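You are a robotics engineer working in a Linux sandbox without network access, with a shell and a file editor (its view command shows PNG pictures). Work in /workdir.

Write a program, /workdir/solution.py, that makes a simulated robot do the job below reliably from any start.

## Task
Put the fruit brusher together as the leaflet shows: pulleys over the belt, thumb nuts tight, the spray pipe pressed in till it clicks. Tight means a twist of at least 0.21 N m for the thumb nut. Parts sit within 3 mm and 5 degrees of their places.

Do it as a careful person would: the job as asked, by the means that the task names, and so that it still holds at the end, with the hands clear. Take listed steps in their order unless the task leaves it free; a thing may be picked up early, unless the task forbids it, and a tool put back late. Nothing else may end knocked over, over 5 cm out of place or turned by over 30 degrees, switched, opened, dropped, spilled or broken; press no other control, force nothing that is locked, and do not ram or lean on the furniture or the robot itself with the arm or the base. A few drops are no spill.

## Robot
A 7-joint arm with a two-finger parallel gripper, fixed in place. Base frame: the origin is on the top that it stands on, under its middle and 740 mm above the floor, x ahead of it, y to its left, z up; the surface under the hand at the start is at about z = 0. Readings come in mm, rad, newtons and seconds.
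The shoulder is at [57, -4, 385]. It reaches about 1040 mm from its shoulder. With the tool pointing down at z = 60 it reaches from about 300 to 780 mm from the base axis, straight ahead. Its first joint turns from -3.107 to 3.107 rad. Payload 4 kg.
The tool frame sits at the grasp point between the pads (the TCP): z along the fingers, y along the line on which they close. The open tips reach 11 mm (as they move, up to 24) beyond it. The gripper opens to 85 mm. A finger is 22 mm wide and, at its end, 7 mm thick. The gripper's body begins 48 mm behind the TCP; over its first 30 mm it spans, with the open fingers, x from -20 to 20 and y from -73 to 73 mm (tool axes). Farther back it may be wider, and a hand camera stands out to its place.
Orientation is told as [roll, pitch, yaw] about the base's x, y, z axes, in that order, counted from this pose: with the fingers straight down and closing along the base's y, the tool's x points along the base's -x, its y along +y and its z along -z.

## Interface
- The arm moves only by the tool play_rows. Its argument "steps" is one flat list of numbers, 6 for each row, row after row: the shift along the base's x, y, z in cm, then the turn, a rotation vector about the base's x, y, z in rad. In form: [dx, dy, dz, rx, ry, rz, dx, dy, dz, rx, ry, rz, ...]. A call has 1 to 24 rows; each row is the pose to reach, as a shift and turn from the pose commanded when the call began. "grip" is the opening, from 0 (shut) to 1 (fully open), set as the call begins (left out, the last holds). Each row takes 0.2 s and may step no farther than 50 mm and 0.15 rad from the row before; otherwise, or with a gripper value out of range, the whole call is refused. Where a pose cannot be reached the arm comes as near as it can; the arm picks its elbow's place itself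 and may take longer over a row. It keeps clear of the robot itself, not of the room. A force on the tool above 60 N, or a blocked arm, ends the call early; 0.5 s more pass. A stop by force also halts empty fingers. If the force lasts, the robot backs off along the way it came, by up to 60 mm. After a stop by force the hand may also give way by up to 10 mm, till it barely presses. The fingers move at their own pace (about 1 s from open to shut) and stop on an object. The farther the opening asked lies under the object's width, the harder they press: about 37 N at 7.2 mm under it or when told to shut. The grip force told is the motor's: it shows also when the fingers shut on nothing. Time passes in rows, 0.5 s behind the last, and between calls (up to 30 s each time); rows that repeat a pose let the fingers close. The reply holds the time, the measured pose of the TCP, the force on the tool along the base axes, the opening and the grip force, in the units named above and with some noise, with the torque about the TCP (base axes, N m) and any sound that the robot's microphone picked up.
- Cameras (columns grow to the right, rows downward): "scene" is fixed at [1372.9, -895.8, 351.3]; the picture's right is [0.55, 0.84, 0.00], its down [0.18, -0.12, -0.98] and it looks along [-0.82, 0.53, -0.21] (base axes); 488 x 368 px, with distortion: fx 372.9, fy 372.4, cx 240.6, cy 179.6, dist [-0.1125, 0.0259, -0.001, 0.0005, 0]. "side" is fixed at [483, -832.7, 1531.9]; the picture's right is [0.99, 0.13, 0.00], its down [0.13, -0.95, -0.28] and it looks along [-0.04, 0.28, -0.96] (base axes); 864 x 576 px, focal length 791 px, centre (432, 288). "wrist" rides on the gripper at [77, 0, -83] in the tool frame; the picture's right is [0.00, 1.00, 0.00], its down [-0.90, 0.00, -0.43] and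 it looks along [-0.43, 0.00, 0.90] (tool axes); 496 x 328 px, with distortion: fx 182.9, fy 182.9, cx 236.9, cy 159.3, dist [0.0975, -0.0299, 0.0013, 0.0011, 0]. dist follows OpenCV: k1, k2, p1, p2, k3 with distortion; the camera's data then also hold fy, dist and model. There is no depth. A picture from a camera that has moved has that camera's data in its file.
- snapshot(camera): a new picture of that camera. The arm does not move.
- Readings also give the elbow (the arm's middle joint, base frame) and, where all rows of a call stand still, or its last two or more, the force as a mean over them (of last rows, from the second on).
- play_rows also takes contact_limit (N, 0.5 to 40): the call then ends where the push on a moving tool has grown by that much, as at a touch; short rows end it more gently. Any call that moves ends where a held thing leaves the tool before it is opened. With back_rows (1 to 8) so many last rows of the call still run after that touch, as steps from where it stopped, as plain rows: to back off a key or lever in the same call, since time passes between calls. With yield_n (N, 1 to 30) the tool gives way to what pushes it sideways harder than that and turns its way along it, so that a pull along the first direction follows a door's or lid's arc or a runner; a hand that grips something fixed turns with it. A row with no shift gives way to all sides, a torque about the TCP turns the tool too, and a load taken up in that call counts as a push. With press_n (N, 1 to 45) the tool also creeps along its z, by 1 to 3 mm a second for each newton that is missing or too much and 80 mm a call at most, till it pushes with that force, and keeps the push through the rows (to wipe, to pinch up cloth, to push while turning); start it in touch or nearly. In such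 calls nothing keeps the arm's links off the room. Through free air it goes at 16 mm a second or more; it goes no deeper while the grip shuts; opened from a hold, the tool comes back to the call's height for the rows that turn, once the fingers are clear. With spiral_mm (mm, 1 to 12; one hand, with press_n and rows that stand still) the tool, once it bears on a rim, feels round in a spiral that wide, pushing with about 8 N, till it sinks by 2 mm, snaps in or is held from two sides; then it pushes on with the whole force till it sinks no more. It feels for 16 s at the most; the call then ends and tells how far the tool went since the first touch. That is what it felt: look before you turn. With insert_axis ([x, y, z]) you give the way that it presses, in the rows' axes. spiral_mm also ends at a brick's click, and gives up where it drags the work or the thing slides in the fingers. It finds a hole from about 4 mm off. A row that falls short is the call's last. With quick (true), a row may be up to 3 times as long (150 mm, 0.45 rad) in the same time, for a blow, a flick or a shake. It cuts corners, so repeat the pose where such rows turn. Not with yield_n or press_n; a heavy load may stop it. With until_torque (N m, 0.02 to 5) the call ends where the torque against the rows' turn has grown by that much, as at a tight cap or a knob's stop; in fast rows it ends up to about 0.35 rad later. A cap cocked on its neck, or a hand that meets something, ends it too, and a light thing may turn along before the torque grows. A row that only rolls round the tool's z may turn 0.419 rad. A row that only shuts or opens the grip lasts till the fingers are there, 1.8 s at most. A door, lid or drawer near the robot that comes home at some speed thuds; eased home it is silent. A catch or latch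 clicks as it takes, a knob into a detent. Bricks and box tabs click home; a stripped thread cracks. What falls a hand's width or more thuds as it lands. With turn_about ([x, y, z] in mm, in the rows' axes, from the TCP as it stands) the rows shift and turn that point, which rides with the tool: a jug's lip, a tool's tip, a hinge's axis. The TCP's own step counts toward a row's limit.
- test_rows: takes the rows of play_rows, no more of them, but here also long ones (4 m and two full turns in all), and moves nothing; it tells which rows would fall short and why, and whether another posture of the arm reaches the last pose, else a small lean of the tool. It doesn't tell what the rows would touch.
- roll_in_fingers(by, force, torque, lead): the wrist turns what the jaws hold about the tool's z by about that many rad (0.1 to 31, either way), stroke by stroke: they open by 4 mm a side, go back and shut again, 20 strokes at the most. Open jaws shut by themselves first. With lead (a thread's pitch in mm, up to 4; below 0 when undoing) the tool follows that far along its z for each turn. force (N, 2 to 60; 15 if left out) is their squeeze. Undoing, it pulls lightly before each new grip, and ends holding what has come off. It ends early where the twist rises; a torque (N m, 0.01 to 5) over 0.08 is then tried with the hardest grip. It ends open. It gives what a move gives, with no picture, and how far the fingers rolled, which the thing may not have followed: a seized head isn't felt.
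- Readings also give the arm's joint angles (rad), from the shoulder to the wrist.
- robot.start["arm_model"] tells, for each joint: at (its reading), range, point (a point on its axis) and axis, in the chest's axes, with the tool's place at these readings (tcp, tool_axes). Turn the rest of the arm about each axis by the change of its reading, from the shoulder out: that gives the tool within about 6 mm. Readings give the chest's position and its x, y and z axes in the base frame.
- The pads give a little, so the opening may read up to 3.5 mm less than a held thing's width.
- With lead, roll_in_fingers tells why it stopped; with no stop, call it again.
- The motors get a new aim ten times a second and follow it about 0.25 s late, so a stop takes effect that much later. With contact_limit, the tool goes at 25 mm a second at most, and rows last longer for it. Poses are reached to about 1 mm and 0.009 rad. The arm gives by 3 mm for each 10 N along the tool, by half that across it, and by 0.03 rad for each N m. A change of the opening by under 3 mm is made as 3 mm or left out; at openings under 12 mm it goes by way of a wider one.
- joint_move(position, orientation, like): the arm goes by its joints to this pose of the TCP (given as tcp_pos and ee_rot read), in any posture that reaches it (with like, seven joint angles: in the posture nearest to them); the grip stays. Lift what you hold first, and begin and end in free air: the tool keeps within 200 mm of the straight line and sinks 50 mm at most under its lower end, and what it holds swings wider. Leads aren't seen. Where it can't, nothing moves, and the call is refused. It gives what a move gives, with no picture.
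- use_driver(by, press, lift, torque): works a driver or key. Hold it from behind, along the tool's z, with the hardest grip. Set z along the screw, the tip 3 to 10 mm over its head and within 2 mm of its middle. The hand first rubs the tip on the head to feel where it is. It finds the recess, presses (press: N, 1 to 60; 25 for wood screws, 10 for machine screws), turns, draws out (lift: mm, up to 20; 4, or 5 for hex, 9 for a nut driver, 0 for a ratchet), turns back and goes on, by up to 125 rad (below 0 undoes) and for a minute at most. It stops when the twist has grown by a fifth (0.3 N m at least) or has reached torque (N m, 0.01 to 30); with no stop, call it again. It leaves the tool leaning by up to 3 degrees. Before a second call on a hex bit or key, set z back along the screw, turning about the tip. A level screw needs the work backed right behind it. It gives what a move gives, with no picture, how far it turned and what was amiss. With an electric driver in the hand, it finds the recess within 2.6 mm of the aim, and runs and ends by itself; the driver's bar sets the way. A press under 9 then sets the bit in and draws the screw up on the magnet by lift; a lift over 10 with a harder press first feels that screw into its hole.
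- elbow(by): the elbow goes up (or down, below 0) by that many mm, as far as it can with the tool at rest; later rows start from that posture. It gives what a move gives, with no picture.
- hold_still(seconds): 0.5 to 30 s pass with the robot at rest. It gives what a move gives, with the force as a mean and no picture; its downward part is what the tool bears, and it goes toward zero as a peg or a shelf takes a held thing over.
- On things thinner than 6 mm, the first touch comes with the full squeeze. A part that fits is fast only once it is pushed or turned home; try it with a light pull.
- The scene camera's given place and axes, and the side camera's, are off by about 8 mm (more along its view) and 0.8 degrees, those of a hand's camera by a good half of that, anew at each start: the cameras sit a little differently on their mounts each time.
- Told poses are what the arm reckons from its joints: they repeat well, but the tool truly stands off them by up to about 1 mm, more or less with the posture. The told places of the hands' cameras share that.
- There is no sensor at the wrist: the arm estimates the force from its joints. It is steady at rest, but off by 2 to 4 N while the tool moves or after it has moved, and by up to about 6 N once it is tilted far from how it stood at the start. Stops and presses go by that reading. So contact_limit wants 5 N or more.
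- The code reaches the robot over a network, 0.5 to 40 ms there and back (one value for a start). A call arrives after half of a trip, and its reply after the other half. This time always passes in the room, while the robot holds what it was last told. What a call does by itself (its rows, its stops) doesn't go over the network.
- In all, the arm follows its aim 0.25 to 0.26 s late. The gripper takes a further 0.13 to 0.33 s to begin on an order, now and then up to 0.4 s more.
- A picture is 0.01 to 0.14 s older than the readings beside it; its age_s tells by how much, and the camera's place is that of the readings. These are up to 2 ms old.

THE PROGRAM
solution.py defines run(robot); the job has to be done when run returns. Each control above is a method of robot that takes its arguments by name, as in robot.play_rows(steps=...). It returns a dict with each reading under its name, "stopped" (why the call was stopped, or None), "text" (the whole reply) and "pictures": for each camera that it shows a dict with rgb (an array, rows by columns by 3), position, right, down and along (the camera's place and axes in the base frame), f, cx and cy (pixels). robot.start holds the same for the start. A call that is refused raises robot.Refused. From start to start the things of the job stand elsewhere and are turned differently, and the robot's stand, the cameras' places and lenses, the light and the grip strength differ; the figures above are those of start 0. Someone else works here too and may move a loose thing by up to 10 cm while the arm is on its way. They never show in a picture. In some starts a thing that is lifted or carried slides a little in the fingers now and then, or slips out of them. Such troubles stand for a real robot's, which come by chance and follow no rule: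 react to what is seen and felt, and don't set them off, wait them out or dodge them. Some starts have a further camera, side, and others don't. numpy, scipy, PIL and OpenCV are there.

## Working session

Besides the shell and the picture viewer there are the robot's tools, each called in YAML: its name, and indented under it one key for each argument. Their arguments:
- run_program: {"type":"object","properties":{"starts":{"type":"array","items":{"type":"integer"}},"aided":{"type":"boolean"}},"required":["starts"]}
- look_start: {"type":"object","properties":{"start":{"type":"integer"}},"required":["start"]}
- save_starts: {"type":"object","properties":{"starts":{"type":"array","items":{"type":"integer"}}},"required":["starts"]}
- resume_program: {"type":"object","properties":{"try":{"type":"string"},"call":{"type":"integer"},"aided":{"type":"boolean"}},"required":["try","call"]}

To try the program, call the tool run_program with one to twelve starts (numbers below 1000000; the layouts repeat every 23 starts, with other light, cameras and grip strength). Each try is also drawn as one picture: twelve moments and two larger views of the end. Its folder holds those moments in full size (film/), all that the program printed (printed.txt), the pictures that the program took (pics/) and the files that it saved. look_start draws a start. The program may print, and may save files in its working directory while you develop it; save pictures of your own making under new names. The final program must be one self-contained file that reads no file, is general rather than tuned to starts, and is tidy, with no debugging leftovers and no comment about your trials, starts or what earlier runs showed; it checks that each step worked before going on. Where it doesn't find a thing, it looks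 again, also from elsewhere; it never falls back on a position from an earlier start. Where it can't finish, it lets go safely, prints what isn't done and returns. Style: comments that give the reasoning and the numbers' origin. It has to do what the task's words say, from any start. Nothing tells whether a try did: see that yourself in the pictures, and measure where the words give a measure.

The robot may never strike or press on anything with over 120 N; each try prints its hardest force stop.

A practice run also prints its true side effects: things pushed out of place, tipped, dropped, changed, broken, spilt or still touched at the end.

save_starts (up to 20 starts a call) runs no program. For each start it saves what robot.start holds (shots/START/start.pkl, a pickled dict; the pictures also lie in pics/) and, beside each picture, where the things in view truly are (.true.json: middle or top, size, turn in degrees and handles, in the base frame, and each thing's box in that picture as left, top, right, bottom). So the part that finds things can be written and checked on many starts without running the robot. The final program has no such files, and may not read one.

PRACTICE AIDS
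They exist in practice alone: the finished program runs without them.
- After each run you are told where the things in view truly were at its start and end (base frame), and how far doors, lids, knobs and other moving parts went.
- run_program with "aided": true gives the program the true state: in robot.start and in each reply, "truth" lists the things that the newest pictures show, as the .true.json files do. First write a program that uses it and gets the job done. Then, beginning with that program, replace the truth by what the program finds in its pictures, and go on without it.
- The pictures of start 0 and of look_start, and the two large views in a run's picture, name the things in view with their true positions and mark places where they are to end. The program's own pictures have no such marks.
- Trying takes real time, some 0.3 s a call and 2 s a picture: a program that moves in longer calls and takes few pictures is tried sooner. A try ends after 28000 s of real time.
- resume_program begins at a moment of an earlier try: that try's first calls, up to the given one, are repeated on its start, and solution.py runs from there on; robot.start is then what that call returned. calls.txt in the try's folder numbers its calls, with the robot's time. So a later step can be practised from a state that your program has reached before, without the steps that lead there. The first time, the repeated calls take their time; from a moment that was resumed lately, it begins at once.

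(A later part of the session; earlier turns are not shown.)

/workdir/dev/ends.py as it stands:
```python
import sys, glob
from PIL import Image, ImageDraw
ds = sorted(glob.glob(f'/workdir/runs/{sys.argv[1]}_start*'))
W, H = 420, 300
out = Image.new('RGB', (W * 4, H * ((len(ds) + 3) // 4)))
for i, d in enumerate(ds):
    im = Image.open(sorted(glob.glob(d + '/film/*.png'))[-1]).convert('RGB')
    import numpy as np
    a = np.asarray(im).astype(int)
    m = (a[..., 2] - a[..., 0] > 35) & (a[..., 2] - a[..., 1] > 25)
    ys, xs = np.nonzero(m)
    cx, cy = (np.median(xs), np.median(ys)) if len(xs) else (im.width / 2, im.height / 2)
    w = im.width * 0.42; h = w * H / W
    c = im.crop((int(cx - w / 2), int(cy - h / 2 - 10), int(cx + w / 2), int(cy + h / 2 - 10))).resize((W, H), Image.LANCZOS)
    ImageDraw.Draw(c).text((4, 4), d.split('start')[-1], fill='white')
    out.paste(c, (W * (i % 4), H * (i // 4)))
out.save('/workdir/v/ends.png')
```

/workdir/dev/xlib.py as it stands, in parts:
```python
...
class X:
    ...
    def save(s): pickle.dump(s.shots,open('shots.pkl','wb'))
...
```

View /workdir/v/ends.png

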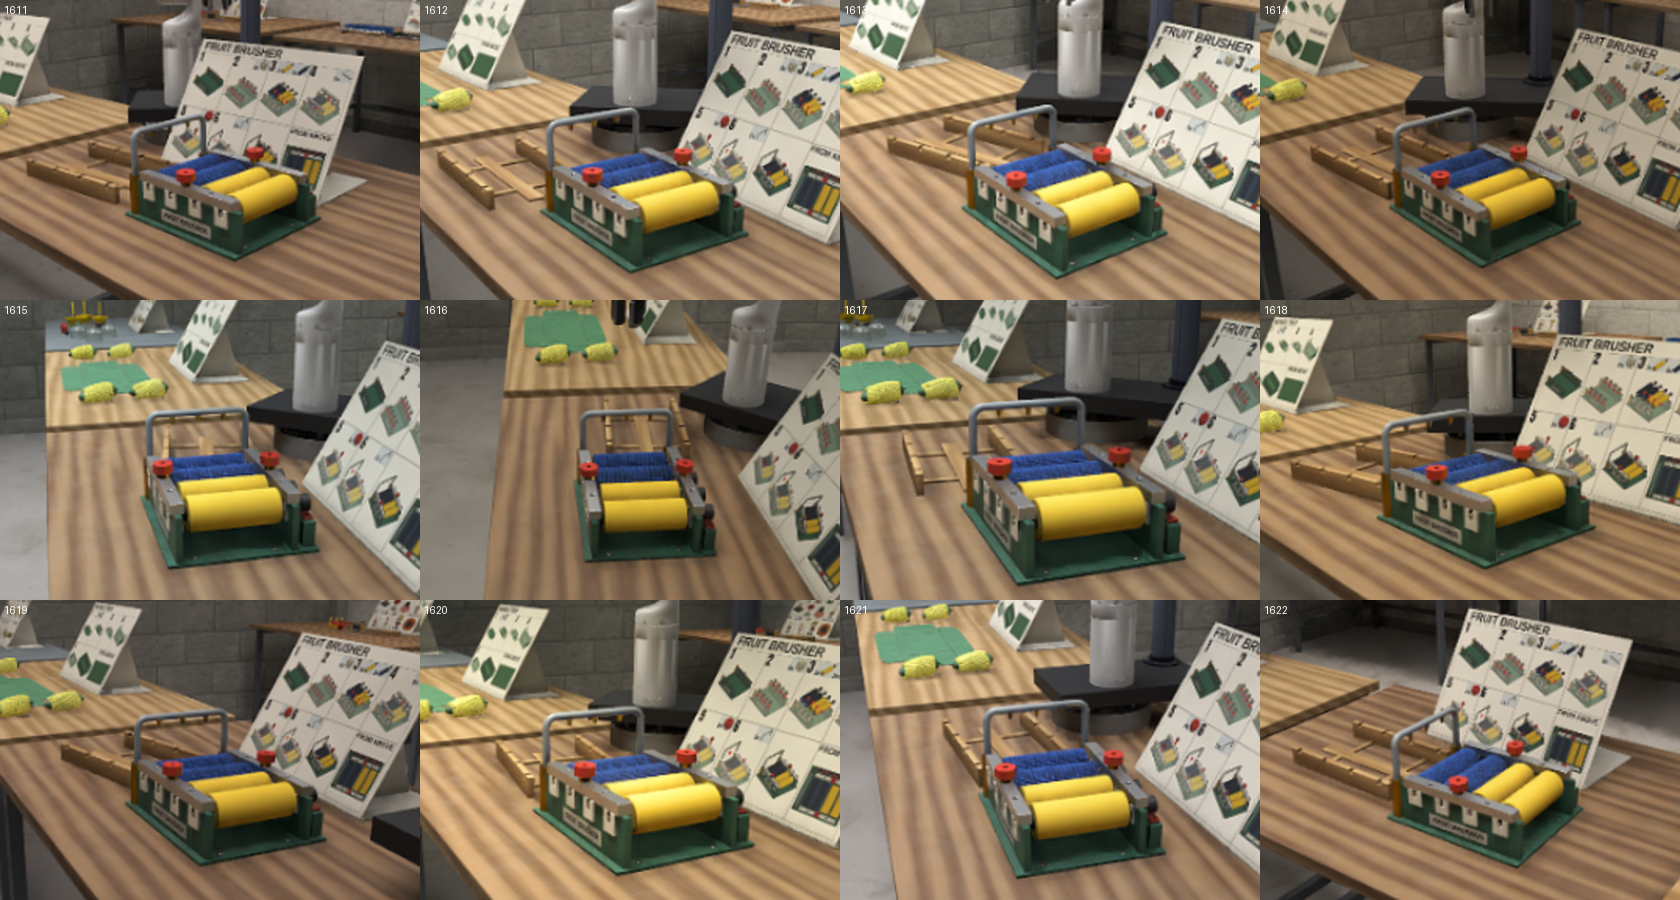

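run_program:
  starts: [1623,1624,1625,1626,1627,1628,1629,1630,1631,1632,1633,1634]

```text
start 1623: the program ran to its end; ended at 906 s after 327 calls; force stops 0; side effects: none; picture: runs/057_start1623/film.png
truly, at the start (base frame, mm): bearing block middle [602.0, -158.0, 15.0], turned -7.0 degrees; bearing block middle [540.0, -520.0, 15.0], turned -47.0 degrees; bearing block middle [640.0, -258.0, 15.0], turned 13.0 degrees; bearing block middle [639.0, -424.0, 15.0], turned -91.0 degrees; bearing block middle [486.0, -152.0, 15.0], turned 161.0 degrees; bearing block middle [704.0, -383.0, 15.0], turned 98.0 degrees; bearing block middle [715.0, -274.0, 15.0], turned 85.0 degrees; bearing block middle [725.0, -538.0, 15.0], turned -136.0 degrees; brush roller middle [148.0, -317.0, 33.0], turned -19.0 degrees; brush roller middle [1.0, -267.0, 33.0], turned -19.0 degrees; sponge roller middle [222.0, -342.0, 33.0], turned -19.0 degrees; sponge roller middle [75.0, -292.0, 33.0], turned -19.0 degrees; clamp bar middle [348.0, -524.0, 8.0], turned 2.0 degrees; clamp bar middle [690.0, -490.0, 8.0], turned -1.0 degrees; thumb nut middle [70.0, -485.0, 12.0], turned -71.0 degrees; thumb nut middle [180.0, -524.0, 12.0], turned -174.0 degrees
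truly, at the end (base frame, mm): bearing block middle [489.0, -249.0, 60.0], turned 0.0 degrees; bearing block middle [373.0, -250.0, 60.0], turned 0.0 degrees; bearing block middle [431.0, -250.0, 60.0], turned 0.0 degrees; bearing block middle [489.0, -420.0, 60.0], turned 0.0 degrees; bearing block middle [547.0, -250.0, 60.0], turned 180.0 degrees; bearing block middle [431.0, -420.0, 60.0], turned -180.0 degrees; bearing block middle [547.0, -420.0, 60.0], turned 180.0 degrees; bearing block middle [373.0, -420.0, 60.0], turned 0.0 degrees; brush roller middle [372.0, -324.0, 65.0], turned 0.0 degrees; brush roller middle [431.0, -324.0, 65.0], turned 0.0 degrees; sponge roller middle [489.0, -323.0, 65.0], turned 0.0 degrees; sponge roller middle [547.0, -324.0, 65.0], turned 0.0 degrees; clamp bar middle [459.0, -250.0, 83.0], turned 0.0 degrees; clamp bar middle [461.0, -419.0, 83.0], turned 0.0 degrees; thumb nut middle [460.0, -420.0, 102.0], turned -54.0 degrees; thumb nut middle [460.0, -250.0, 102.0], turned 168.0 degrees
Setback: the fingers missed a bearing block
A sponge roller has shifted in the fingers; allowing for that
The fruit brusher is put together.

start 1624: the program ran to its end; ended at 1037 s after 379 calls; force stops 0; side effects: none; picture: runs/057_start1624/film.png
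truly, at the start (base frame, mm): bearing block middle [601.0, 269.0, 15.0], turned -36.0 degrees; bearing block middle [637.0, -52.0, 15.0], turned -129.0 degrees; bearing block middle [759.0, 224.0, 15.0], turned -131.0 degrees; bearing block middle [702.0, 28.0, 15.0], turned -137.0 degrees; bearing block middle [940.0, 367.0, 15.0], turned -150.0 degrees; bearing block middle [655.0, 240.0, 15.0], turned 80.0 degrees; bearing block middle [781.0, 161.0, 15.0], turned -171.0 degrees; bearing block middle [623.0, 316.0, 15.0], turned 124.0 degrees; brush roller middle [333.0, -122.0, 33.0], turned 36.0 degrees; brush roller middle [206.0, -214.0, 33.0], turned 36.0 degrees; sponge roller middle [396.0, -77.0, 33.0], turned 36.0 degrees; sponge roller middle [270.0, -168.0, 33.0], turned 36.0 degrees; clamp bar middle [727.0, -39.0, 8.0], turned -144.0 degrees; clamp bar middle [913.0, 208.0, 8.0], turned -141.0 degrees; thumb nut middle [561.0, -118.0, 12.0], turned 142.0 degrees; thumb nut middle [473.0, -268.0, 12.0], turned -155.0 degrees
truly, at the end (base frame, mm): bearing block middle [522.0, 169.0, 60.0], turned 45.0 degrees; bearing block middle [564.0, 209.0, 60.0], turned -135.0 degrees; bearing block middle [643.0, 49.0, 60.0], turned -135.0 degrees; bearing block middle [441.0, 87.0, 60.0], turned -135.0 degrees; bearing block middle [561.0, -33.0, 60.0], turned -135.0 degrees; bearing block middle [482.0, 128.0, 60.0], turned 45.0 degrees; bearing block middle [602.0, 8.0, 60.0], turned -135.0 degrees; bearing block middle [684.0, 90.0, 60.0], turned -135.0 degrees; brush roller middle [536.0, 75.0, 65.0], turned 45.0 degrees; brush roller middle [494.0, 33.0, 65.0], turned 45.0 degrees; sponge roller middle [576.0, 116.0, 65.0], turned 45.0 degrees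; sponge roller middle [617.0, 157.0, 65.0], turned 45.0 degrees; clamp bar middle [501.0, 149.0, 83.0], turned -135.0 degrees; clamp bar middle [622.0, 28.0, 83.0], turned -135.0 degrees; thumb nut middle [502.0, 148.0, 102.0], turned 175.0 degrees; thumb nut middle [622.0, 28.0, 102.0], turned -140.0 degrees
Setback: a bearing block is not where it was
Setback: a part has slipped out of the fingers
A sponge roller has shifted in the fingers; allowing for that
Setback: a sponge roller has slid too far in the fingers
The fruit brusher is put together.

start 1625: the program ran to its end; ended at 1012 s after 374 calls; force stops 0; side effects: none; picture: runs/057_start1625/film.png
truly, at the start (base frame, mm): bearing block middle [638.0, 450.0, 15.0], turned -173.0 degrees; bearing block middle [913.0, 469.0, 15.0], turned -59.0 degrees; bearing block middle [594.0, 364.0, 15.0], turned 21.0 degrees; bearing block middle [751.0, 191.0, 15.0], turned 11.0 degrees; bearing block middle [840.0, 96.0, 15.0], turned 115.0 degrees; bearing block middle [734.0, 278.0, 15.0], turned -2.0 degrees; bearing block middle [675.0, 287.0, 15.0], turned -162.0 degrees; bearing block middle [938.0, 377.0, 15.0], turned -127.0 degrees; brush roller middle [340.0, -85.0, 33.0], turned 61.0 degrees; brush roller middle [263.0, -221.0, 33.0], turned 61.0 degrees; sponge roller middle [378.0, -17.0, 33.0], turned 61.0 degrees; sponge roller middle [301.0, -153.0, 33.0], turned 61.0 degrees; clamp bar middle [663.0, 13.0, 8.0], turned 60.0 degrees; clamp bar middle [845.0, 185.0, 8.0], turned 52.0 degrees; thumb nut middle [568.0, -148.0, 12.0], turned -32.0 degrees; thumb nut middle [534.0, -207.0, 12.0], turned 103.0 degrees
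truly, at the end (base frame, mm): bearing block middle [684.0, 161.0, 60.0], turned -135.0 degrees; bearing block middle [560.0, 37.0, 60.0], turned 45.0 degrees; bearing block middle [563.0, 281.0, 60.0], turned 45.0 degrees; bearing block middle [481.0, 198.0, 60.0], turned 45.0 degrees; bearing block middle [643.0, 119.0, 60.0], turned -135.0 degrees; bearing block middle [440.0, 158.0, 60.0], turned 45.0 degrees; bearing block middle [523.0, 240.0, 60.0], turned -135.0 degrees; bearing block middle [602.0, 78.0, 60.0], turned -135.0 degrees; brush roller middle [535.0, 144.0, 65.0], turned 45.0 degrees; brush roller middle [493.0, 104.0, 65.0], turned 45.0 degrees; sponge roller middle [576.0, 186.0, 65.0], turned 45.0 degrees; sponge roller middle [617.0, 228.0, 65.0], turned 45.0 degrees; clamp bar middle [502.0, 218.0, 83.0], turned 45.0 degrees; clamp bar middle [622.0, 99.0, 83.0], turned 45.0 degrees; thumb nut middle [502.0, 219.0, 102.0], turned -5.0 degrees; thumb nut middle [622.0, 99.0, 102.0], turned 86.0 degrees
A bearing block has shifted in the fingers; allowing for that
The fruit brusher is put together.

start 1626: the program ran to its end; ended at 900 s after 333 calls; force stops 0; side effects: none; picture: runs/057_start1626/film.png
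truly, at the start (base frame, mm): bearing block middle [649.0, 271.0, 15.0], turned -2.0 degrees; bearing block middle [567.0, 210.0, 15.0], turned 54.0 degrees; bearing block middle [401.0, 298.0, 15.0], turned -80.0 degrees; bearing block middle [583.0, 359.0, 15.0], turned 108.0 degrees; bearing block middle [555.0, 270.0, 15.0], turned -14.0 degrees; bearing block middle [661.0, 218.0, 15.0], turned 37.0 degrees; bearing block middle [819.0, 240.0, 15.0], turned 137.0 degrees; bearing block middle [617.0, 14.0, 15.0], turned -17.0 degrees; brush roller middle [225.0, -113.0, 33.0], turned 43.0 degrees; brush roller middle [111.0, -220.0, 33.0], turned 43.0 degrees; sponge roller middle [282.0, -60.0, 33.0], turned 43.0 degrees; sponge roller middle [168.0, -167.0, 33.0], turned 43.0 degrees; clamp bar middle [482.0, -99.0, 8.0], turned 38.0 degrees; clamp bar middle [706.0, 146.0, 8.0], turned 45.0 degrees; thumb nut middle [361.0, -211.0, 12.0], turned -110.0 degrees; thumb nut middle [364.0, -294.0, 12.0], turned -178.0 degrees
truly, at the end (base frame, mm): bearing block middle [419.0, -33.0, 60.0], turned 45.0 degrees; bearing block middle [381.0, 169.0, 60.0], turned 45.0 degrees; bearing block middle [422.0, 210.0, 60.0], turned -135.0 degrees; bearing block middle [501.0, 49.0, 60.0], turned 45.0 degrees; bearing block middle [543.0, 90.0, 60.0], turned 45.0 degrees; bearing block middle [460.0, 8.0, 60.0], turned 45.0 degrees; bearing block middle [299.0, 87.0, 60.0], turned -135.0 degrees; bearing block middle [340.0, 128.0, 60.0], turned 45.0 degrees; brush roller middle [394.0, 75.0, 65.0], turned 45.0 degrees; brush roller middle [352.0, 35.0, 65.0], turned 45.0 degrees; sponge roller middle [475.0, 158.0, 65.0], turned 45.0 degrees; sponge roller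 middle [434.0, 116.0, 65.0], turned 45.0 degrees; clamp bar middle [360.0, 149.0, 83.0], turned 45.0 degrees; clamp bar middle [481.0, 28.0, 83.0], turned 45.0 degrees; thumb nut middle [481.0, 28.0, 102.0], turned -94.0 degrees; thumb nut middle [361.0, 148.0, 102.0], turned -94.0 degrees
A brush roller has shifted in the fingers; allowing for that
Setback: a part has slipped out of the fingers
Setback: a thumb nut lies otherwise than planned
The fruit brusher is put together.

start 1627: the program ran to its end; ended at 1271 s after 542 calls; force stops 0; side effects: none; picture: runs/057_start1627/film.png
truly, at the start (base frame, mm): bearing block middle [672.0, 409.0, 15.0], turned 132.0 degrees; bearing block middle [638.0, 182.0, 15.0], turned -143.0 degrees; bearing block middle [689.0, 208.0, 15.0], turned 150.0 degrees; bearing block middle [594.0, 223.0, 15.0], turned -126.0 degrees; bearing block middle [555.0, 168.0, 15.0], turned -176.0 degrees; bearing block middle [396.0, 127.0, 15.0], turned 53.0 degrees; bearing block middle [703.0, 23.0, 15.0], turned 2.0 degrees; bearing block middle [595.0, 353.0, 15.0], turned -80.0 degrees; brush roller middle [208.0, -158.0, 33.0], turned 44.0 degrees; brush roller middle [96.0, -268.0, 33.0], turned 44.0 degrees; sponge roller middle [263.0, -104.0, 33.0], turned 44.0 degrees; sponge roller middle [152.0, -213.0, 33.0], turned 44.0 degrees; clamp bar middle [635.0, -116.0, 8.0], turned -142.0 degrees; clamp bar middle [836.0, 79.0, 8.0], turned -132.0 degrees; thumb nut middle [414.0, -205.0, 12.0], turned 85.0 degrees; thumb nut middle [633.0, -27.0, 12.0], turned 37.0 degrees
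truly, at the end (base frame, mm): bearing block middle [531.0, -64.0, 60.0], turned -135.0 degrees; bearing block middle [411.0, 57.0, 60.0], turned -135.0 degrees; bearing block middle [572.0, -22.0, 60.0], turned -135.0 degrees; bearing block middle [452.0, 98.0, 60.0], turned -135.0 degrees; bearing block middle [492.0, 139.0, 60.0], turned -135.0 degrees; bearing block middle [490.0, -104.0, 60.0], turned -135.0 degrees; bearing block middle [614.0, 19.0, 60.0], turned 45.0 degrees; bearing block middle [370.0, 16.0, 60.0], turned -135.0 degrees; brush roller middle [422.0, -37.0, 65.0], turned 45.0 degrees; brush roller middle [463.0, 4.0, 65.0], turned 45.0 degrees; sponge roller middle [504.0, 45.0, 65.0], turned 45.0 degrees; sponge roller middle [545.0, 86.0, 65.0], turned -135.0 degrees; clamp bar middle [432.0, 78.0, 83.0], turned -135.0 degrees; clamp bar middle [551.0, -42.0, 83.0], turned -135.0 degrees; thumb nut middle [552.0, -43.0, 102.0], turned 86.0 degrees; thumb nut middle [431.0, 78.0, 102.0], turned 42.0 degrees
Setback: a part has slipped out of the fingers
A brush roller has shifted in the fingers; allowing for that
Setback: a part has slipped out of the fingers
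A sponge roller has shifted in the fingers; allowing for that
A sponge roller has shifted in the fingers; allowing for that
Setback: no brush roller can be found and reached
Setback: a brush roller is not where it was
Setback: no brush roller can be found and reached
The fruit brusher is put together.

start 1628: the program ran to its end; ended at 887 s after 318 calls; force stops 0; side effects: none; picture: runs/057_start1628/film.png
truly, at the start (base frame, mm): bearing block middle [756.0, -280.0, 15.0], turned 142.0 degrees; bearing block middle [936.0, -399.0, 15.0], turned -11.0 degrees; bearing block middle [613.0, -73.0, 15.0], turned 156.0 degrees; bearing block middle [563.0, -68.0, 15.0], turned 38.0 degrees; bearing block middle [664.0, -146.0, 15.0], turned 3.0 degrees; bearing block middle [756.0, -330.0, 15.0], turned -57.0 degrees; bearing block middle [742.0, -222.0, 15.0], turned -41.0 degrees; bearing block middle [459.0, -79.0, 15.0], turned 91.0 degrees; brush roller middle [154.0, -253.0, 33.0], turned 4.0 degrees; brush roller middle [-2.0, -263.0, 33.0], turned 4.0 degrees; sponge roller middle [232.0, -248.0, 33.0], turned 4.0 degrees; sponge roller middle [76.0, -258.0, 33.0], turned 4.0 degrees; clamp bar middle [406.0, -453.0, 8.0], turned 4.0 degrees; clamp bar middle [633.0, -358.0, 8.0], turned 71.0 degrees; thumb nut middle [492.0, -395.0, 12.0], turned 140.0 degrees; thumb nut middle [135.0, -453.0, 12.0], turned 68.0 degrees
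truly, at the end (base frame, mm): bearing block middle [489.0, -321.0, 60.0], turned -180.0 degrees; bearing block middle [373.0, -320.0, 60.0], turned 0.0 degrees; bearing block middle [431.0, -150.0, 60.0], turned 180.0 degrees; bearing block middle [489.0, -150.0, 60.0], turned 0.0 degrees; bearing block middle [373.0, -150.0, 60.0], turned 0.0 degrees; bearing block middle [431.0, -320.0, 60.0], turned 0.0 degrees; bearing block middle [547.0, -320.0, 60.0], turned 0.0 degrees; bearing block middle [547.0, -150.0, 60.0], turned -180.0 degrees; brush roller middle [374.0, -226.0, 65.0], turned 0.0 degrees; brush roller middle [432.0, -225.0, 65.0], turned 0.0 degrees; sponge roller middle [547.0, -224.0, 65.0], turned 0.0 degrees; sponge roller middle [489.0, -227.0, 65.0], turned 0.0 degrees; clamp bar middle [460.0, -150.0, 83.0], turned 0.0 degrees; clamp bar middle [460.0, -320.0, 83.0], turned 180.0 degrees; thumb nut middle [460.0, -150.0, 102.0], turned 177.0 degrees; thumb nut middle [460.0, -320.0, 102.0], turned 74.0 degrees
Setback: a bearing block is not where it was
A sponge roller has shifted in the fingers; allowing for that
The fruit brusher is put together.

start 1629: the program ran to its end; ended at 883 s after 301 calls; force stops 0; side effects: none; picture: runs/057_start1629/film.png
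truly, at the start (base frame, mm): bearing block middle [694.0, 141.0, 15.0], turned -52.0 degrees; bearing block middle [693.0, 265.0, 15.0], turned -34.0 degrees; bearing block middle [891.0, 101.0, 15.0], turned 144.0 degrees; bearing block middle [757.0, 171.0, 15.0], turned 117.0 degrees; bearing block middle [761.0, -24.0, 15.0], turned -25.0 degrees; bearing block middle [614.0, 262.0, 15.0], turned -178.0 degrees; bearing block middle [697.0, 199.0, 15.0], turned -113.0 degrees; bearing block middle [509.0, 240.0, 15.0], turned 87.0 degrees; brush roller middle [235.0, -146.0, 33.0], turned 36.0 degrees; brush roller middle [108.0, -237.0, 33.0], turned 36.0 degrees; sponge roller middle [298.0, -100.0, 33.0], turned 36.0 degrees; sponge roller middle [171.0, -191.0, 33.0], turned 36.0 degrees; clamp bar middle [563.0, -140.0, 8.0], turned -155.0 degrees; clamp bar middle [751.0, 79.0, 8.0], turned 53.0 degrees; thumb nut middle [275.0, -321.0, 12.0], turned -68.0 degrees; thumb nut middle [490.0, -274.0, 12.0], turned -139.0 degrees
truly, at the end (base frame, mm): bearing block middle [411.0, 58.0, 60.0], turned 45.0 degrees; bearing block middle [613.0, 19.0, 60.0], turned 45.0 degrees; bearing block middle [490.0, -104.0, 60.0], turned -135.0 degrees; bearing block middle [531.0, -63.0, 60.0], turned -135.0 degrees; bearing block middle [572.0, -22.0, 60.0], turned 45.0 degrees; bearing block middle [452.0, 98.0, 60.0], turned -135.0 degrees; bearing block middle [370.0, 17.0, 60.0], turned -135.0 degrees; bearing block middle [493.0, 139.0, 60.0], turned 45.0 degrees; brush roller middle [465.0, 3.0, 65.0], turned 45.0 degrees; brush roller middle [422.0, -36.0, 65.0], turned 45.0 degrees; sponge roller middle [504.0, 46.0, 65.0], turned 45.0 degrees;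 sponge roller middle [545.0, 87.0, 65.0], turned 45.0 degrees; clamp bar middle [431.0, 78.0, 83.0], turned -135.0 degrees; clamp bar middle [552.0, -42.0, 83.0], turned 45.0 degrees; thumb nut middle [552.0, -43.0, 102.0], turned -50.0 degrees; thumb nut middle [431.0, 78.0, 102.0], turned -138.0 degrees
The fruit brusher is put together.

start 1630: the program ran to its end; ended at 912 s after 328 calls; force stops 0; side effects: none; picture: runs/057_start1630/film.png
truly, at the start (base frame, mm): bearing block middle [637.0, -68.0, 15.0], turned 37.0 degrees; bearing block middle [602.0, 245.0, 15.0], turned -125.0 degrees; bearing block middle [719.0, 287.0, 15.0], turned 49.0 degrees; bearing block middle [559.0, 400.0, 15.0], turned -4.0 degrees; bearing block middle [839.0, 441.0, 15.0], turned 17.0 degrees; bearing block middle [710.0, 222.0, 15.0], turned 141.0 degrees; bearing block middle [650.0, 233.0, 15.0], turned 67.0 degrees; bearing block middle [610.0, 305.0, 15.0], turned -30.0 degrees; brush roller middle [220.0, -122.0, 33.0], turned 67.0 degrees; brush roller middle [159.0, -266.0, 33.0], turned 67.0 degrees; sponge roller middle [251.0, -51.0, 33.0], turned 67.0 degrees; sponge roller middle [190.0, -194.0, 33.0], turned 67.0 degrees; clamp bar middle [621.0, -16.0, 8.0], turned 47.0 degrees; clamp bar middle [822.0, 136.0, 8.0], turned 25.0 degrees; thumb nut middle [479.0, -209.0, 12.0], turned 93.0 degrees; thumb nut middle [374.0, -253.0, 12.0], turned -173.0 degrees
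truly, at the end (base frame, mm): bearing block middle [493.0, 210.0, 60.0], turned 45.0 degrees; bearing block middle [451.0, 169.0, 60.0], turned -135.0 degrees; bearing block middle [531.0, 7.0, 60.0], turned 45.0 degrees; bearing block middle [614.0, 90.0, 60.0], turned 45.0 degrees; bearing block middle [490.0, -34.0, 60.0], turned 45.0 degrees; bearing block middle [572.0, 49.0, 60.0], turned -135.0 degrees; bearing block middle [370.0, 87.0, 60.0], turned 45.0 degrees; bearing block middle [411.0, 128.0, 60.0], turned 45.0 degrees; brush roller middle [423.0, 34.0, 65.0], turned 45.0 degrees; brush roller middle [465.0, 74.0, 65.0], turned 45.0 degrees; sponge roller middle [505.0, 115.0, 65.0], turned 45.0 degrees; sponge roller middle [546.0, 157.0, 65.0], turned 45.0 degrees; clamp bar middle [431.0, 148.0, 83.0], turned 45.0 degrees; clamp bar middle [552.0, 27.0, 83.0], turned 45.0 degrees; thumb nut middle [431.0, 148.0, 102.0], turned 71.0 degrees; thumb nut middle [552.0, 28.0, 102.0], turned -151.0 degrees
A bearing block has shifted in the fingers; allowing for that
A sponge roller has shifted in the fingers; allowing for that
The fruit brusher is put together.

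start 1631: the program ran to its end; ended at 1090 s after 415 calls; force stops 0; side effects: none; picture: runs/057_start1631/film.png
truly, at the start (base frame, mm): bearing block middle [521.0, 283.0, 15.0], turned 22.0 degrees; bearing block middle [784.0, 410.0, 15.0], turned -112.0 degrees; bearing block middle [902.0, 328.0, 15.0], turned -35.0 degrees; bearing block middle [717.0, 44.0, 15.0], turned 89.0 degrees; bearing block middle [700.0, 197.0, 15.0], turned -80.0 degrees; bearing block middle [816.0, 485.0, 15.0], turned 4.0 degrees; bearing block middle [668.0, 250.0, 15.0], turned 144.0 degrees; bearing block middle [559.0, 314.0, 15.0], turned 45.0 degrees; brush roller middle [305.0, -112.0, 33.0], turned 47.0 degrees; brush roller middle [199.0, -226.0, 33.0], turned 47.0 degrees; sponge roller middle [358.0, -55.0, 33.0], turned 47.0 degrees; sponge roller middle [252.0, -169.0, 33.0], turned 47.0 degrees; clamp bar middle [681.0, -56.0, 8.0], turned 47.0 degrees; clamp bar middle [876.0, 104.0, 8.0], turned -144.0 degrees; thumb nut middle [675.0, -144.0, 12.0], turned -21.0 degrees; thumb nut middle [601.0, -190.0, 12.0], turned -125.0 degrees
truly, at the end (base frame, mm): bearing block middle [564.0, 210.0, 60.0], turned 45.0 degrees; bearing block middle [642.0, 48.0, 60.0], turned 45.0 degrees; bearing block middle [561.0, -33.0, 60.0], turned -135.0 degrees; bearing block middle [440.0, 87.0, 60.0], turned 45.0 degrees; bearing block middle [684.0, 90.0, 60.0], turned -135.0 degrees; bearing block middle [602.0, 7.0, 60.0], turned 45.0 degrees; bearing block middle [482.0, 128.0, 60.0], turned -135.0 degrees; bearing block middle [522.0, 170.0, 60.0], turned 45.0 degrees; brush roller middle [536.0, 73.0, 65.0], turned 45.0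 degrees; brush roller middle [494.0, 32.0, 65.0], turned 45.0 degrees; sponge roller middle [574.0, 117.0, 65.0], turned 45.0 degrees; sponge roller middle [617.0, 158.0, 65.0], turned 45.0 degrees; clamp bar middle [502.0, 147.0, 83.0], turned 45.0 degrees; clamp bar middle [622.0, 29.0, 83.0], turned -135.0 degrees; thumb nut middle [502.0, 148.0, 102.0], turned -54.0 degrees; thumb nut middle [622.0, 28.0, 102.0], turned -142.0 degrees
Setback: a part has slipped out of the fingers
A bearing block has shifted in the fingers; allowing for that
A sponge roller has shifted in the fingers; allowing for that
A sponge roller has shifted in the fingers; allowing for that
The fruit brusher is put together.

start 1632: the program ran to its end; ended at 900 s after 320 calls; force stops 0; side effects: none; picture: runs/057_start1632/film.png
truly, at the start (base frame, mm): bearing block middle [440.0, 241.0, 15.0], turned -178.0 degrees; bearing block middle [642.0, 142.0, 15.0], turned 16.0 degrees; bearing block middle [581.0, 110.0, 15.0], turned -171.0 degrees; bearing block middle [556.0, 320.0, 15.0], turned -25.0 degrees; bearing block middle [490.0, 261.0, 15.0], turned -155.0 degrees; bearing block middle [672.0, 107.0, 15.0], turned -122.0 degrees; bearing block middle [399.0, 211.0, 15.0], turned -108.0 degrees; bearing block middle [331.0, 157.0, 15.0], turned -23.0 degrees; brush roller middle [178.0, -180.0, 33.0], turned 40.0 degrees; brush roller middle [59.0, -281.0, 33.0], turned 40.0 degrees; sponge roller middle [238.0, -130.0, 33.0], turned 40.0 degrees; sponge roller middle [118.0, -231.0, 33.0], turned 40.0 degrees; clamp bar middle [555.0, -84.0, 8.0], turned 62.0 degrees; clamp bar middle [821.0, 332.0, 8.0], turned 160.0 degrees; thumb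 nut middle [629.0, -121.0, 12.0], turned -74.0 degrees; thumb nut middle [325.0, -375.0, 12.0], turned -89.0 degrees
truly, at the end (base frame, mm): bearing block middle [340.0, 57.0, 60.0], turned -135.0 degrees; bearing block middle [419.0, -104.0, 60.0], turned 45.0 degrees; bearing block middle [502.0, -22.0, 60.0], turned -135.0 degrees; bearing block middle [460.0, -63.0, 60.0], turned 45.0 degrees; bearing block middle [542.0, 19.0, 60.0], turned -135.0 degrees; bearing block middle [299.0, 16.0, 60.0], turned -135.0 degrees; bearing block middle [381.0, 98.0, 60.0], turned -135.0 degrees; bearing block middle [422.0, 139.0, 60.0], turned 45.0 degrees; brush roller middle [352.0, -37.0, 65.0], turned 45.0 degrees; brush roller middle [394.0, 3.0, 65.0], turned 45.0 degrees; sponge roller middle [435.0, 45.0, 65.0], turned 45.0 degrees; sponge roller middle [475.0, 86.0, 65.0], turned 45.0 degrees; clamp bar middle [361.0, 78.0, 83.0], turned 44.0 degrees; clamp bar middle [481.0, -43.0, 83.0], turned -135.0 degrees; thumb nut middle [361.0, 78.0, 102.0], turned -94.0 degrees; thumb nut middle [481.0, -43.0, 102.0], turned -49.0 degrees
Setback: the fingers missed a bearing block
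The fruit brusher is put together.

start 1633: the program ran to its end; ended at 975 s after 357 calls; force stops 0; side effects: none; picture: runs/057_start1633/film.png
truly, at the start (base frame, mm): bearing block middle [647.0, -196.0, 15.0], turned 0.0 degrees; bearing block middle [663.0, -290.0, 15.0], turned 92.0 degrees; bearing block middle [943.0, -180.0, 15.0], turned 85.0 degrees; bearing block middle [539.0, -172.0, 15.0], turned 97.0 degrees; bearing block middle [685.0, -474.0, 15.0], turned -48.0 degrees; bearing block middle [810.0, -343.0, 15.0], turned 80.0 degrees; bearing block middle [617.0, -149.0, 15.0], turned -167.0 degrees; bearing block middle [622.0, -443.0, 15.0], turned -168.0 degrees; brush roller middle [163.0, -314.0, 33.0], turned -12.0 degrees; brush roller middle [11.0, -282.0, 33.0], turned -12.0 degrees; sponge roller middle [240.0, -330.0, 33.0], turned -12.0 degrees; sponge roller middle [87.0, -298.0, 33.0], turned -12.0 degrees; clamp bar middle [460.0, -524.0, 8.0], turned -175.0 degrees; clamp bar middle [741.0, -528.0, 8.0], turned 177.0 degrees; thumb nut middle [33.0, -490.0, 12.0], turned -55.0 degrees; thumb nut middle [251.0, -564.0, 12.0], turned -53.0 degrees
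truly, at the end (base frame, mm): bearing block middle [431.0, -250.0, 60.0], turned 0.0 degrees; bearing block middle [373.0, -250.0, 60.0], turned 180.0 degrees; bearing block middle [373.0, -420.0, 60.0], turned 180.0 degrees; bearing block middle [547.0, -250.0, 60.0], turned 180.0 degrees; bearing block middle [489.0, -421.0, 60.0], turned 0.0 degrees; bearing block middle [431.0, -420.0, 60.0], turned 0.0 degrees; bearing block middle [489.0, -250.0, 60.0], turned -180.0 degrees; bearing block middle [547.0, -421.0, 60.0], turned 180.0 degrees; brush roller middle [373.0, -324.0, 65.0], turned 0.0 degrees; brush roller middle [431.0, -325.0, 65.0], turned 0.0 degrees; sponge roller middle [488.0, -327.0, 65.0], turned 0.0 degrees; sponge roller middle [548.0, -325.0, 65.0], turned 0.0 degrees; clamp bar middle [461.0, -249.0, 83.0], turned -180.0 degrees; clamp bar middle [460.0, -419.0, 83.0], turned 180.0 degrees; thumb nut middle [460.0, -420.0, 102.0], turned -50.0 degrees; thumb nut middle [460.0, -250.0, 102.0], turned -51.0 degrees
A bearing block has shifted in the fingers; allowing for that
The fruit brusher is put together.

start 1634: the program ran to its end; ended at 915 s after 314 calls; force stops 0; side effects: none; picture: runs/057_start1634/film.png
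truly, at the start (base frame, mm): bearing block middle [583.0, 310.0, 15.0], turned -65.0 degrees; bearing block middle [671.0, 10.0, 15.0], turned -152.0 degrees; bearing block middle [790.0, 19.0, 15.0], turned 159.0 degrees; bearing block middle [723.0, 326.0, 15.0], turned -125.0 degrees; bearing block middle [805.0, 200.0, 15.0], turned -176.0 degrees; bearing block middle [707.0, 173.0, 15.0], turned 138.0 degrees; bearing block middle [664.0, 390.0, 15.0], turned 57.0 degrees; bearing block middle [667.0, 315.0, 15.0], turned 166.0 degrees; brush roller middle [336.0, -128.0, 33.0], turned 50.0 degrees; brush roller middle [236.0, -248.0, 33.0], turned 50.0 degrees; sponge roller middle [385.0, -68.0, 33.0], turned 50.0 degrees; sponge roller middle [286.0, -188.0, 33.0], turned 50.0 degrees; clamp bar middle [665.0, -57.0, 8.0], turned 47.0 degrees; clamp bar middle [858.0, 160.0, 8.0], turned -133.0 degrees; thumb nut middle [759.0, -34.0, 12.0], turned 32.0 degrees; thumb nut middle [512.0, -217.0, 12.0], turned -168.0 degrees
truly, at the end (base frame, mm): bearing block middle [563.0, 210.0, 60.0], turned -135.0 degrees; bearing block middle [561.0, -33.0, 60.0], turned 45.0 degrees; bearing block middle [684.0, 89.0, 60.0], turned -135.0 degrees; bearing block middle [643.0, 48.0, 60.0], turned -135.0 degrees; bearing block middle [601.0, 8.0, 60.0], turned -135.0 degrees; bearing block middle [522.0, 169.0, 60.0], turned -135.0 degrees; bearing block middle [440.0, 87.0, 60.0], turned 45.0 degrees; bearing block middle [481.0, 128.0, 60.0], turned -135.0 degrees; brush roller middle [494.0, 33.0, 65.0], turned 45.0 degrees; brush roller middle [534.0, 75.0, 65.0], turned 45.0 degrees; sponge roller middle [576.0, 114.0, 65.0], turned 45.0 degrees; sponge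 roller middle [616.0, 157.0, 65.0], turned 45.0 degrees; clamp bar middle [502.0, 148.0, 83.0], turned 45.0 degrees; clamp bar middle [622.0, 28.0, 83.0], turned -135.0 degrees; thumb nut middle [502.0, 148.0, 102.0], turned -6.0 degrees; thumb nut middle [622.0, 28.0, 102.0], turned 173.0 degrees
The fruit brusher is put together.
```

```bash
cd /workdir; python dev/ends.py 057; cmp solution.py runs/057_start1627/solution.py && cmp solution.py runs/056_start1611/solution.py && echo same file; for k in "slipped out" "has shifted" "fingers missed" "not where it was" "slid too far" "does not\|Unsure\|Not "; do echo "$k: $(cat runs/05[67]_*/printed.txt | grep -c "$k") events in $(grep -l "$k" runs/05[67]_*/printed.txt | wc -l) tries"; done; grep -l "put together" runs/05[67]_*/printed.txt | wc -l; python - <<'EOF'
from PIL import Image
import glob
im=Image.open('/workdir/runs/057_start1627/film.png'); w,h=im.size
a=Image.open(sorted(glob.glob('/workdir/runs/057_start1627/film/*.png'))[-1]).convert('RGB')
p=sorted(glob.glob('/workdir/runs/057_start1627/pics/*wrist.png'))
out=Image.new('RGB',(1500,1000))
out.paste(im.crop((w//2,int(h*0.6),w,h)).resize((750,470)),(0,0))
out.paste(a.crop((a.width//4,a.height//4,a.width*3//4,a.height*3//4)).resize((750,500),Image.LANCZOS),(750,0))
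for i,f in enumerate(p[-2:]): out.paste(Image.open(f).convert('RGB').resize((750,496),Image.LANCZOS),(750*i,502))
out.save('/workdir/v/e1627.png')
EOF
```

```text
same file
slipped out: 9 events in 7 tries
has shifted: 28 events in 17 tries
fingers missed: 5 events in 5 tries
not where it was: 6 events in 6 tries
slid too far: 3 events in 3 tries
does not\|Unsure\|Not : 0 events in 0 tries
24
```

View /workdir/v/ends.png

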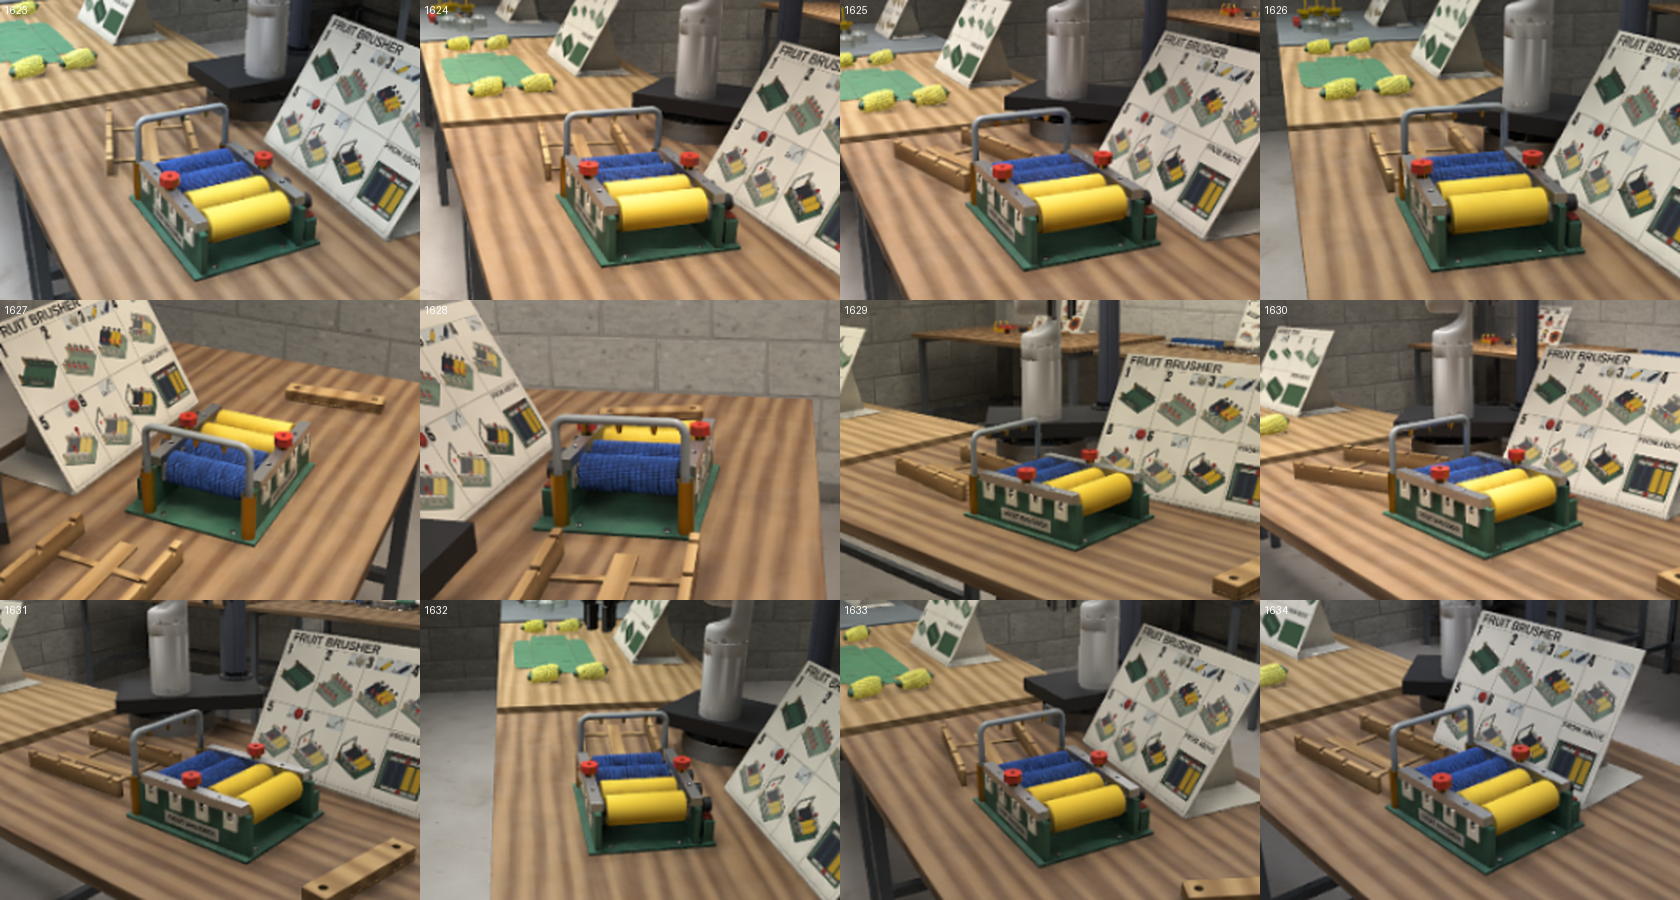

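View /workdir/v/e1627.png

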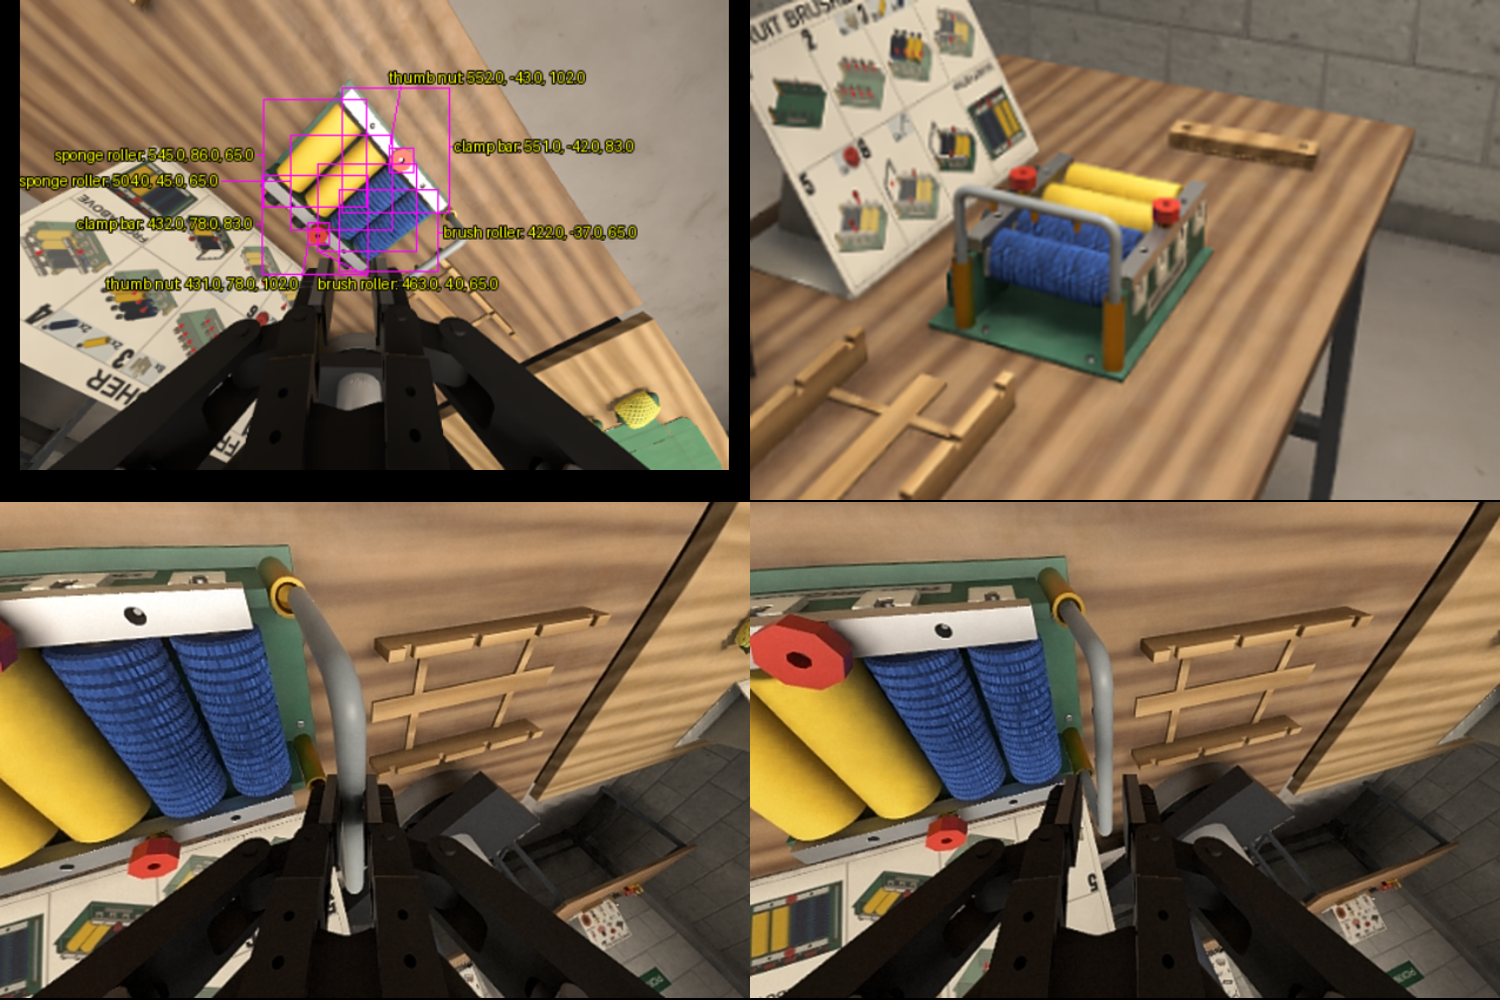

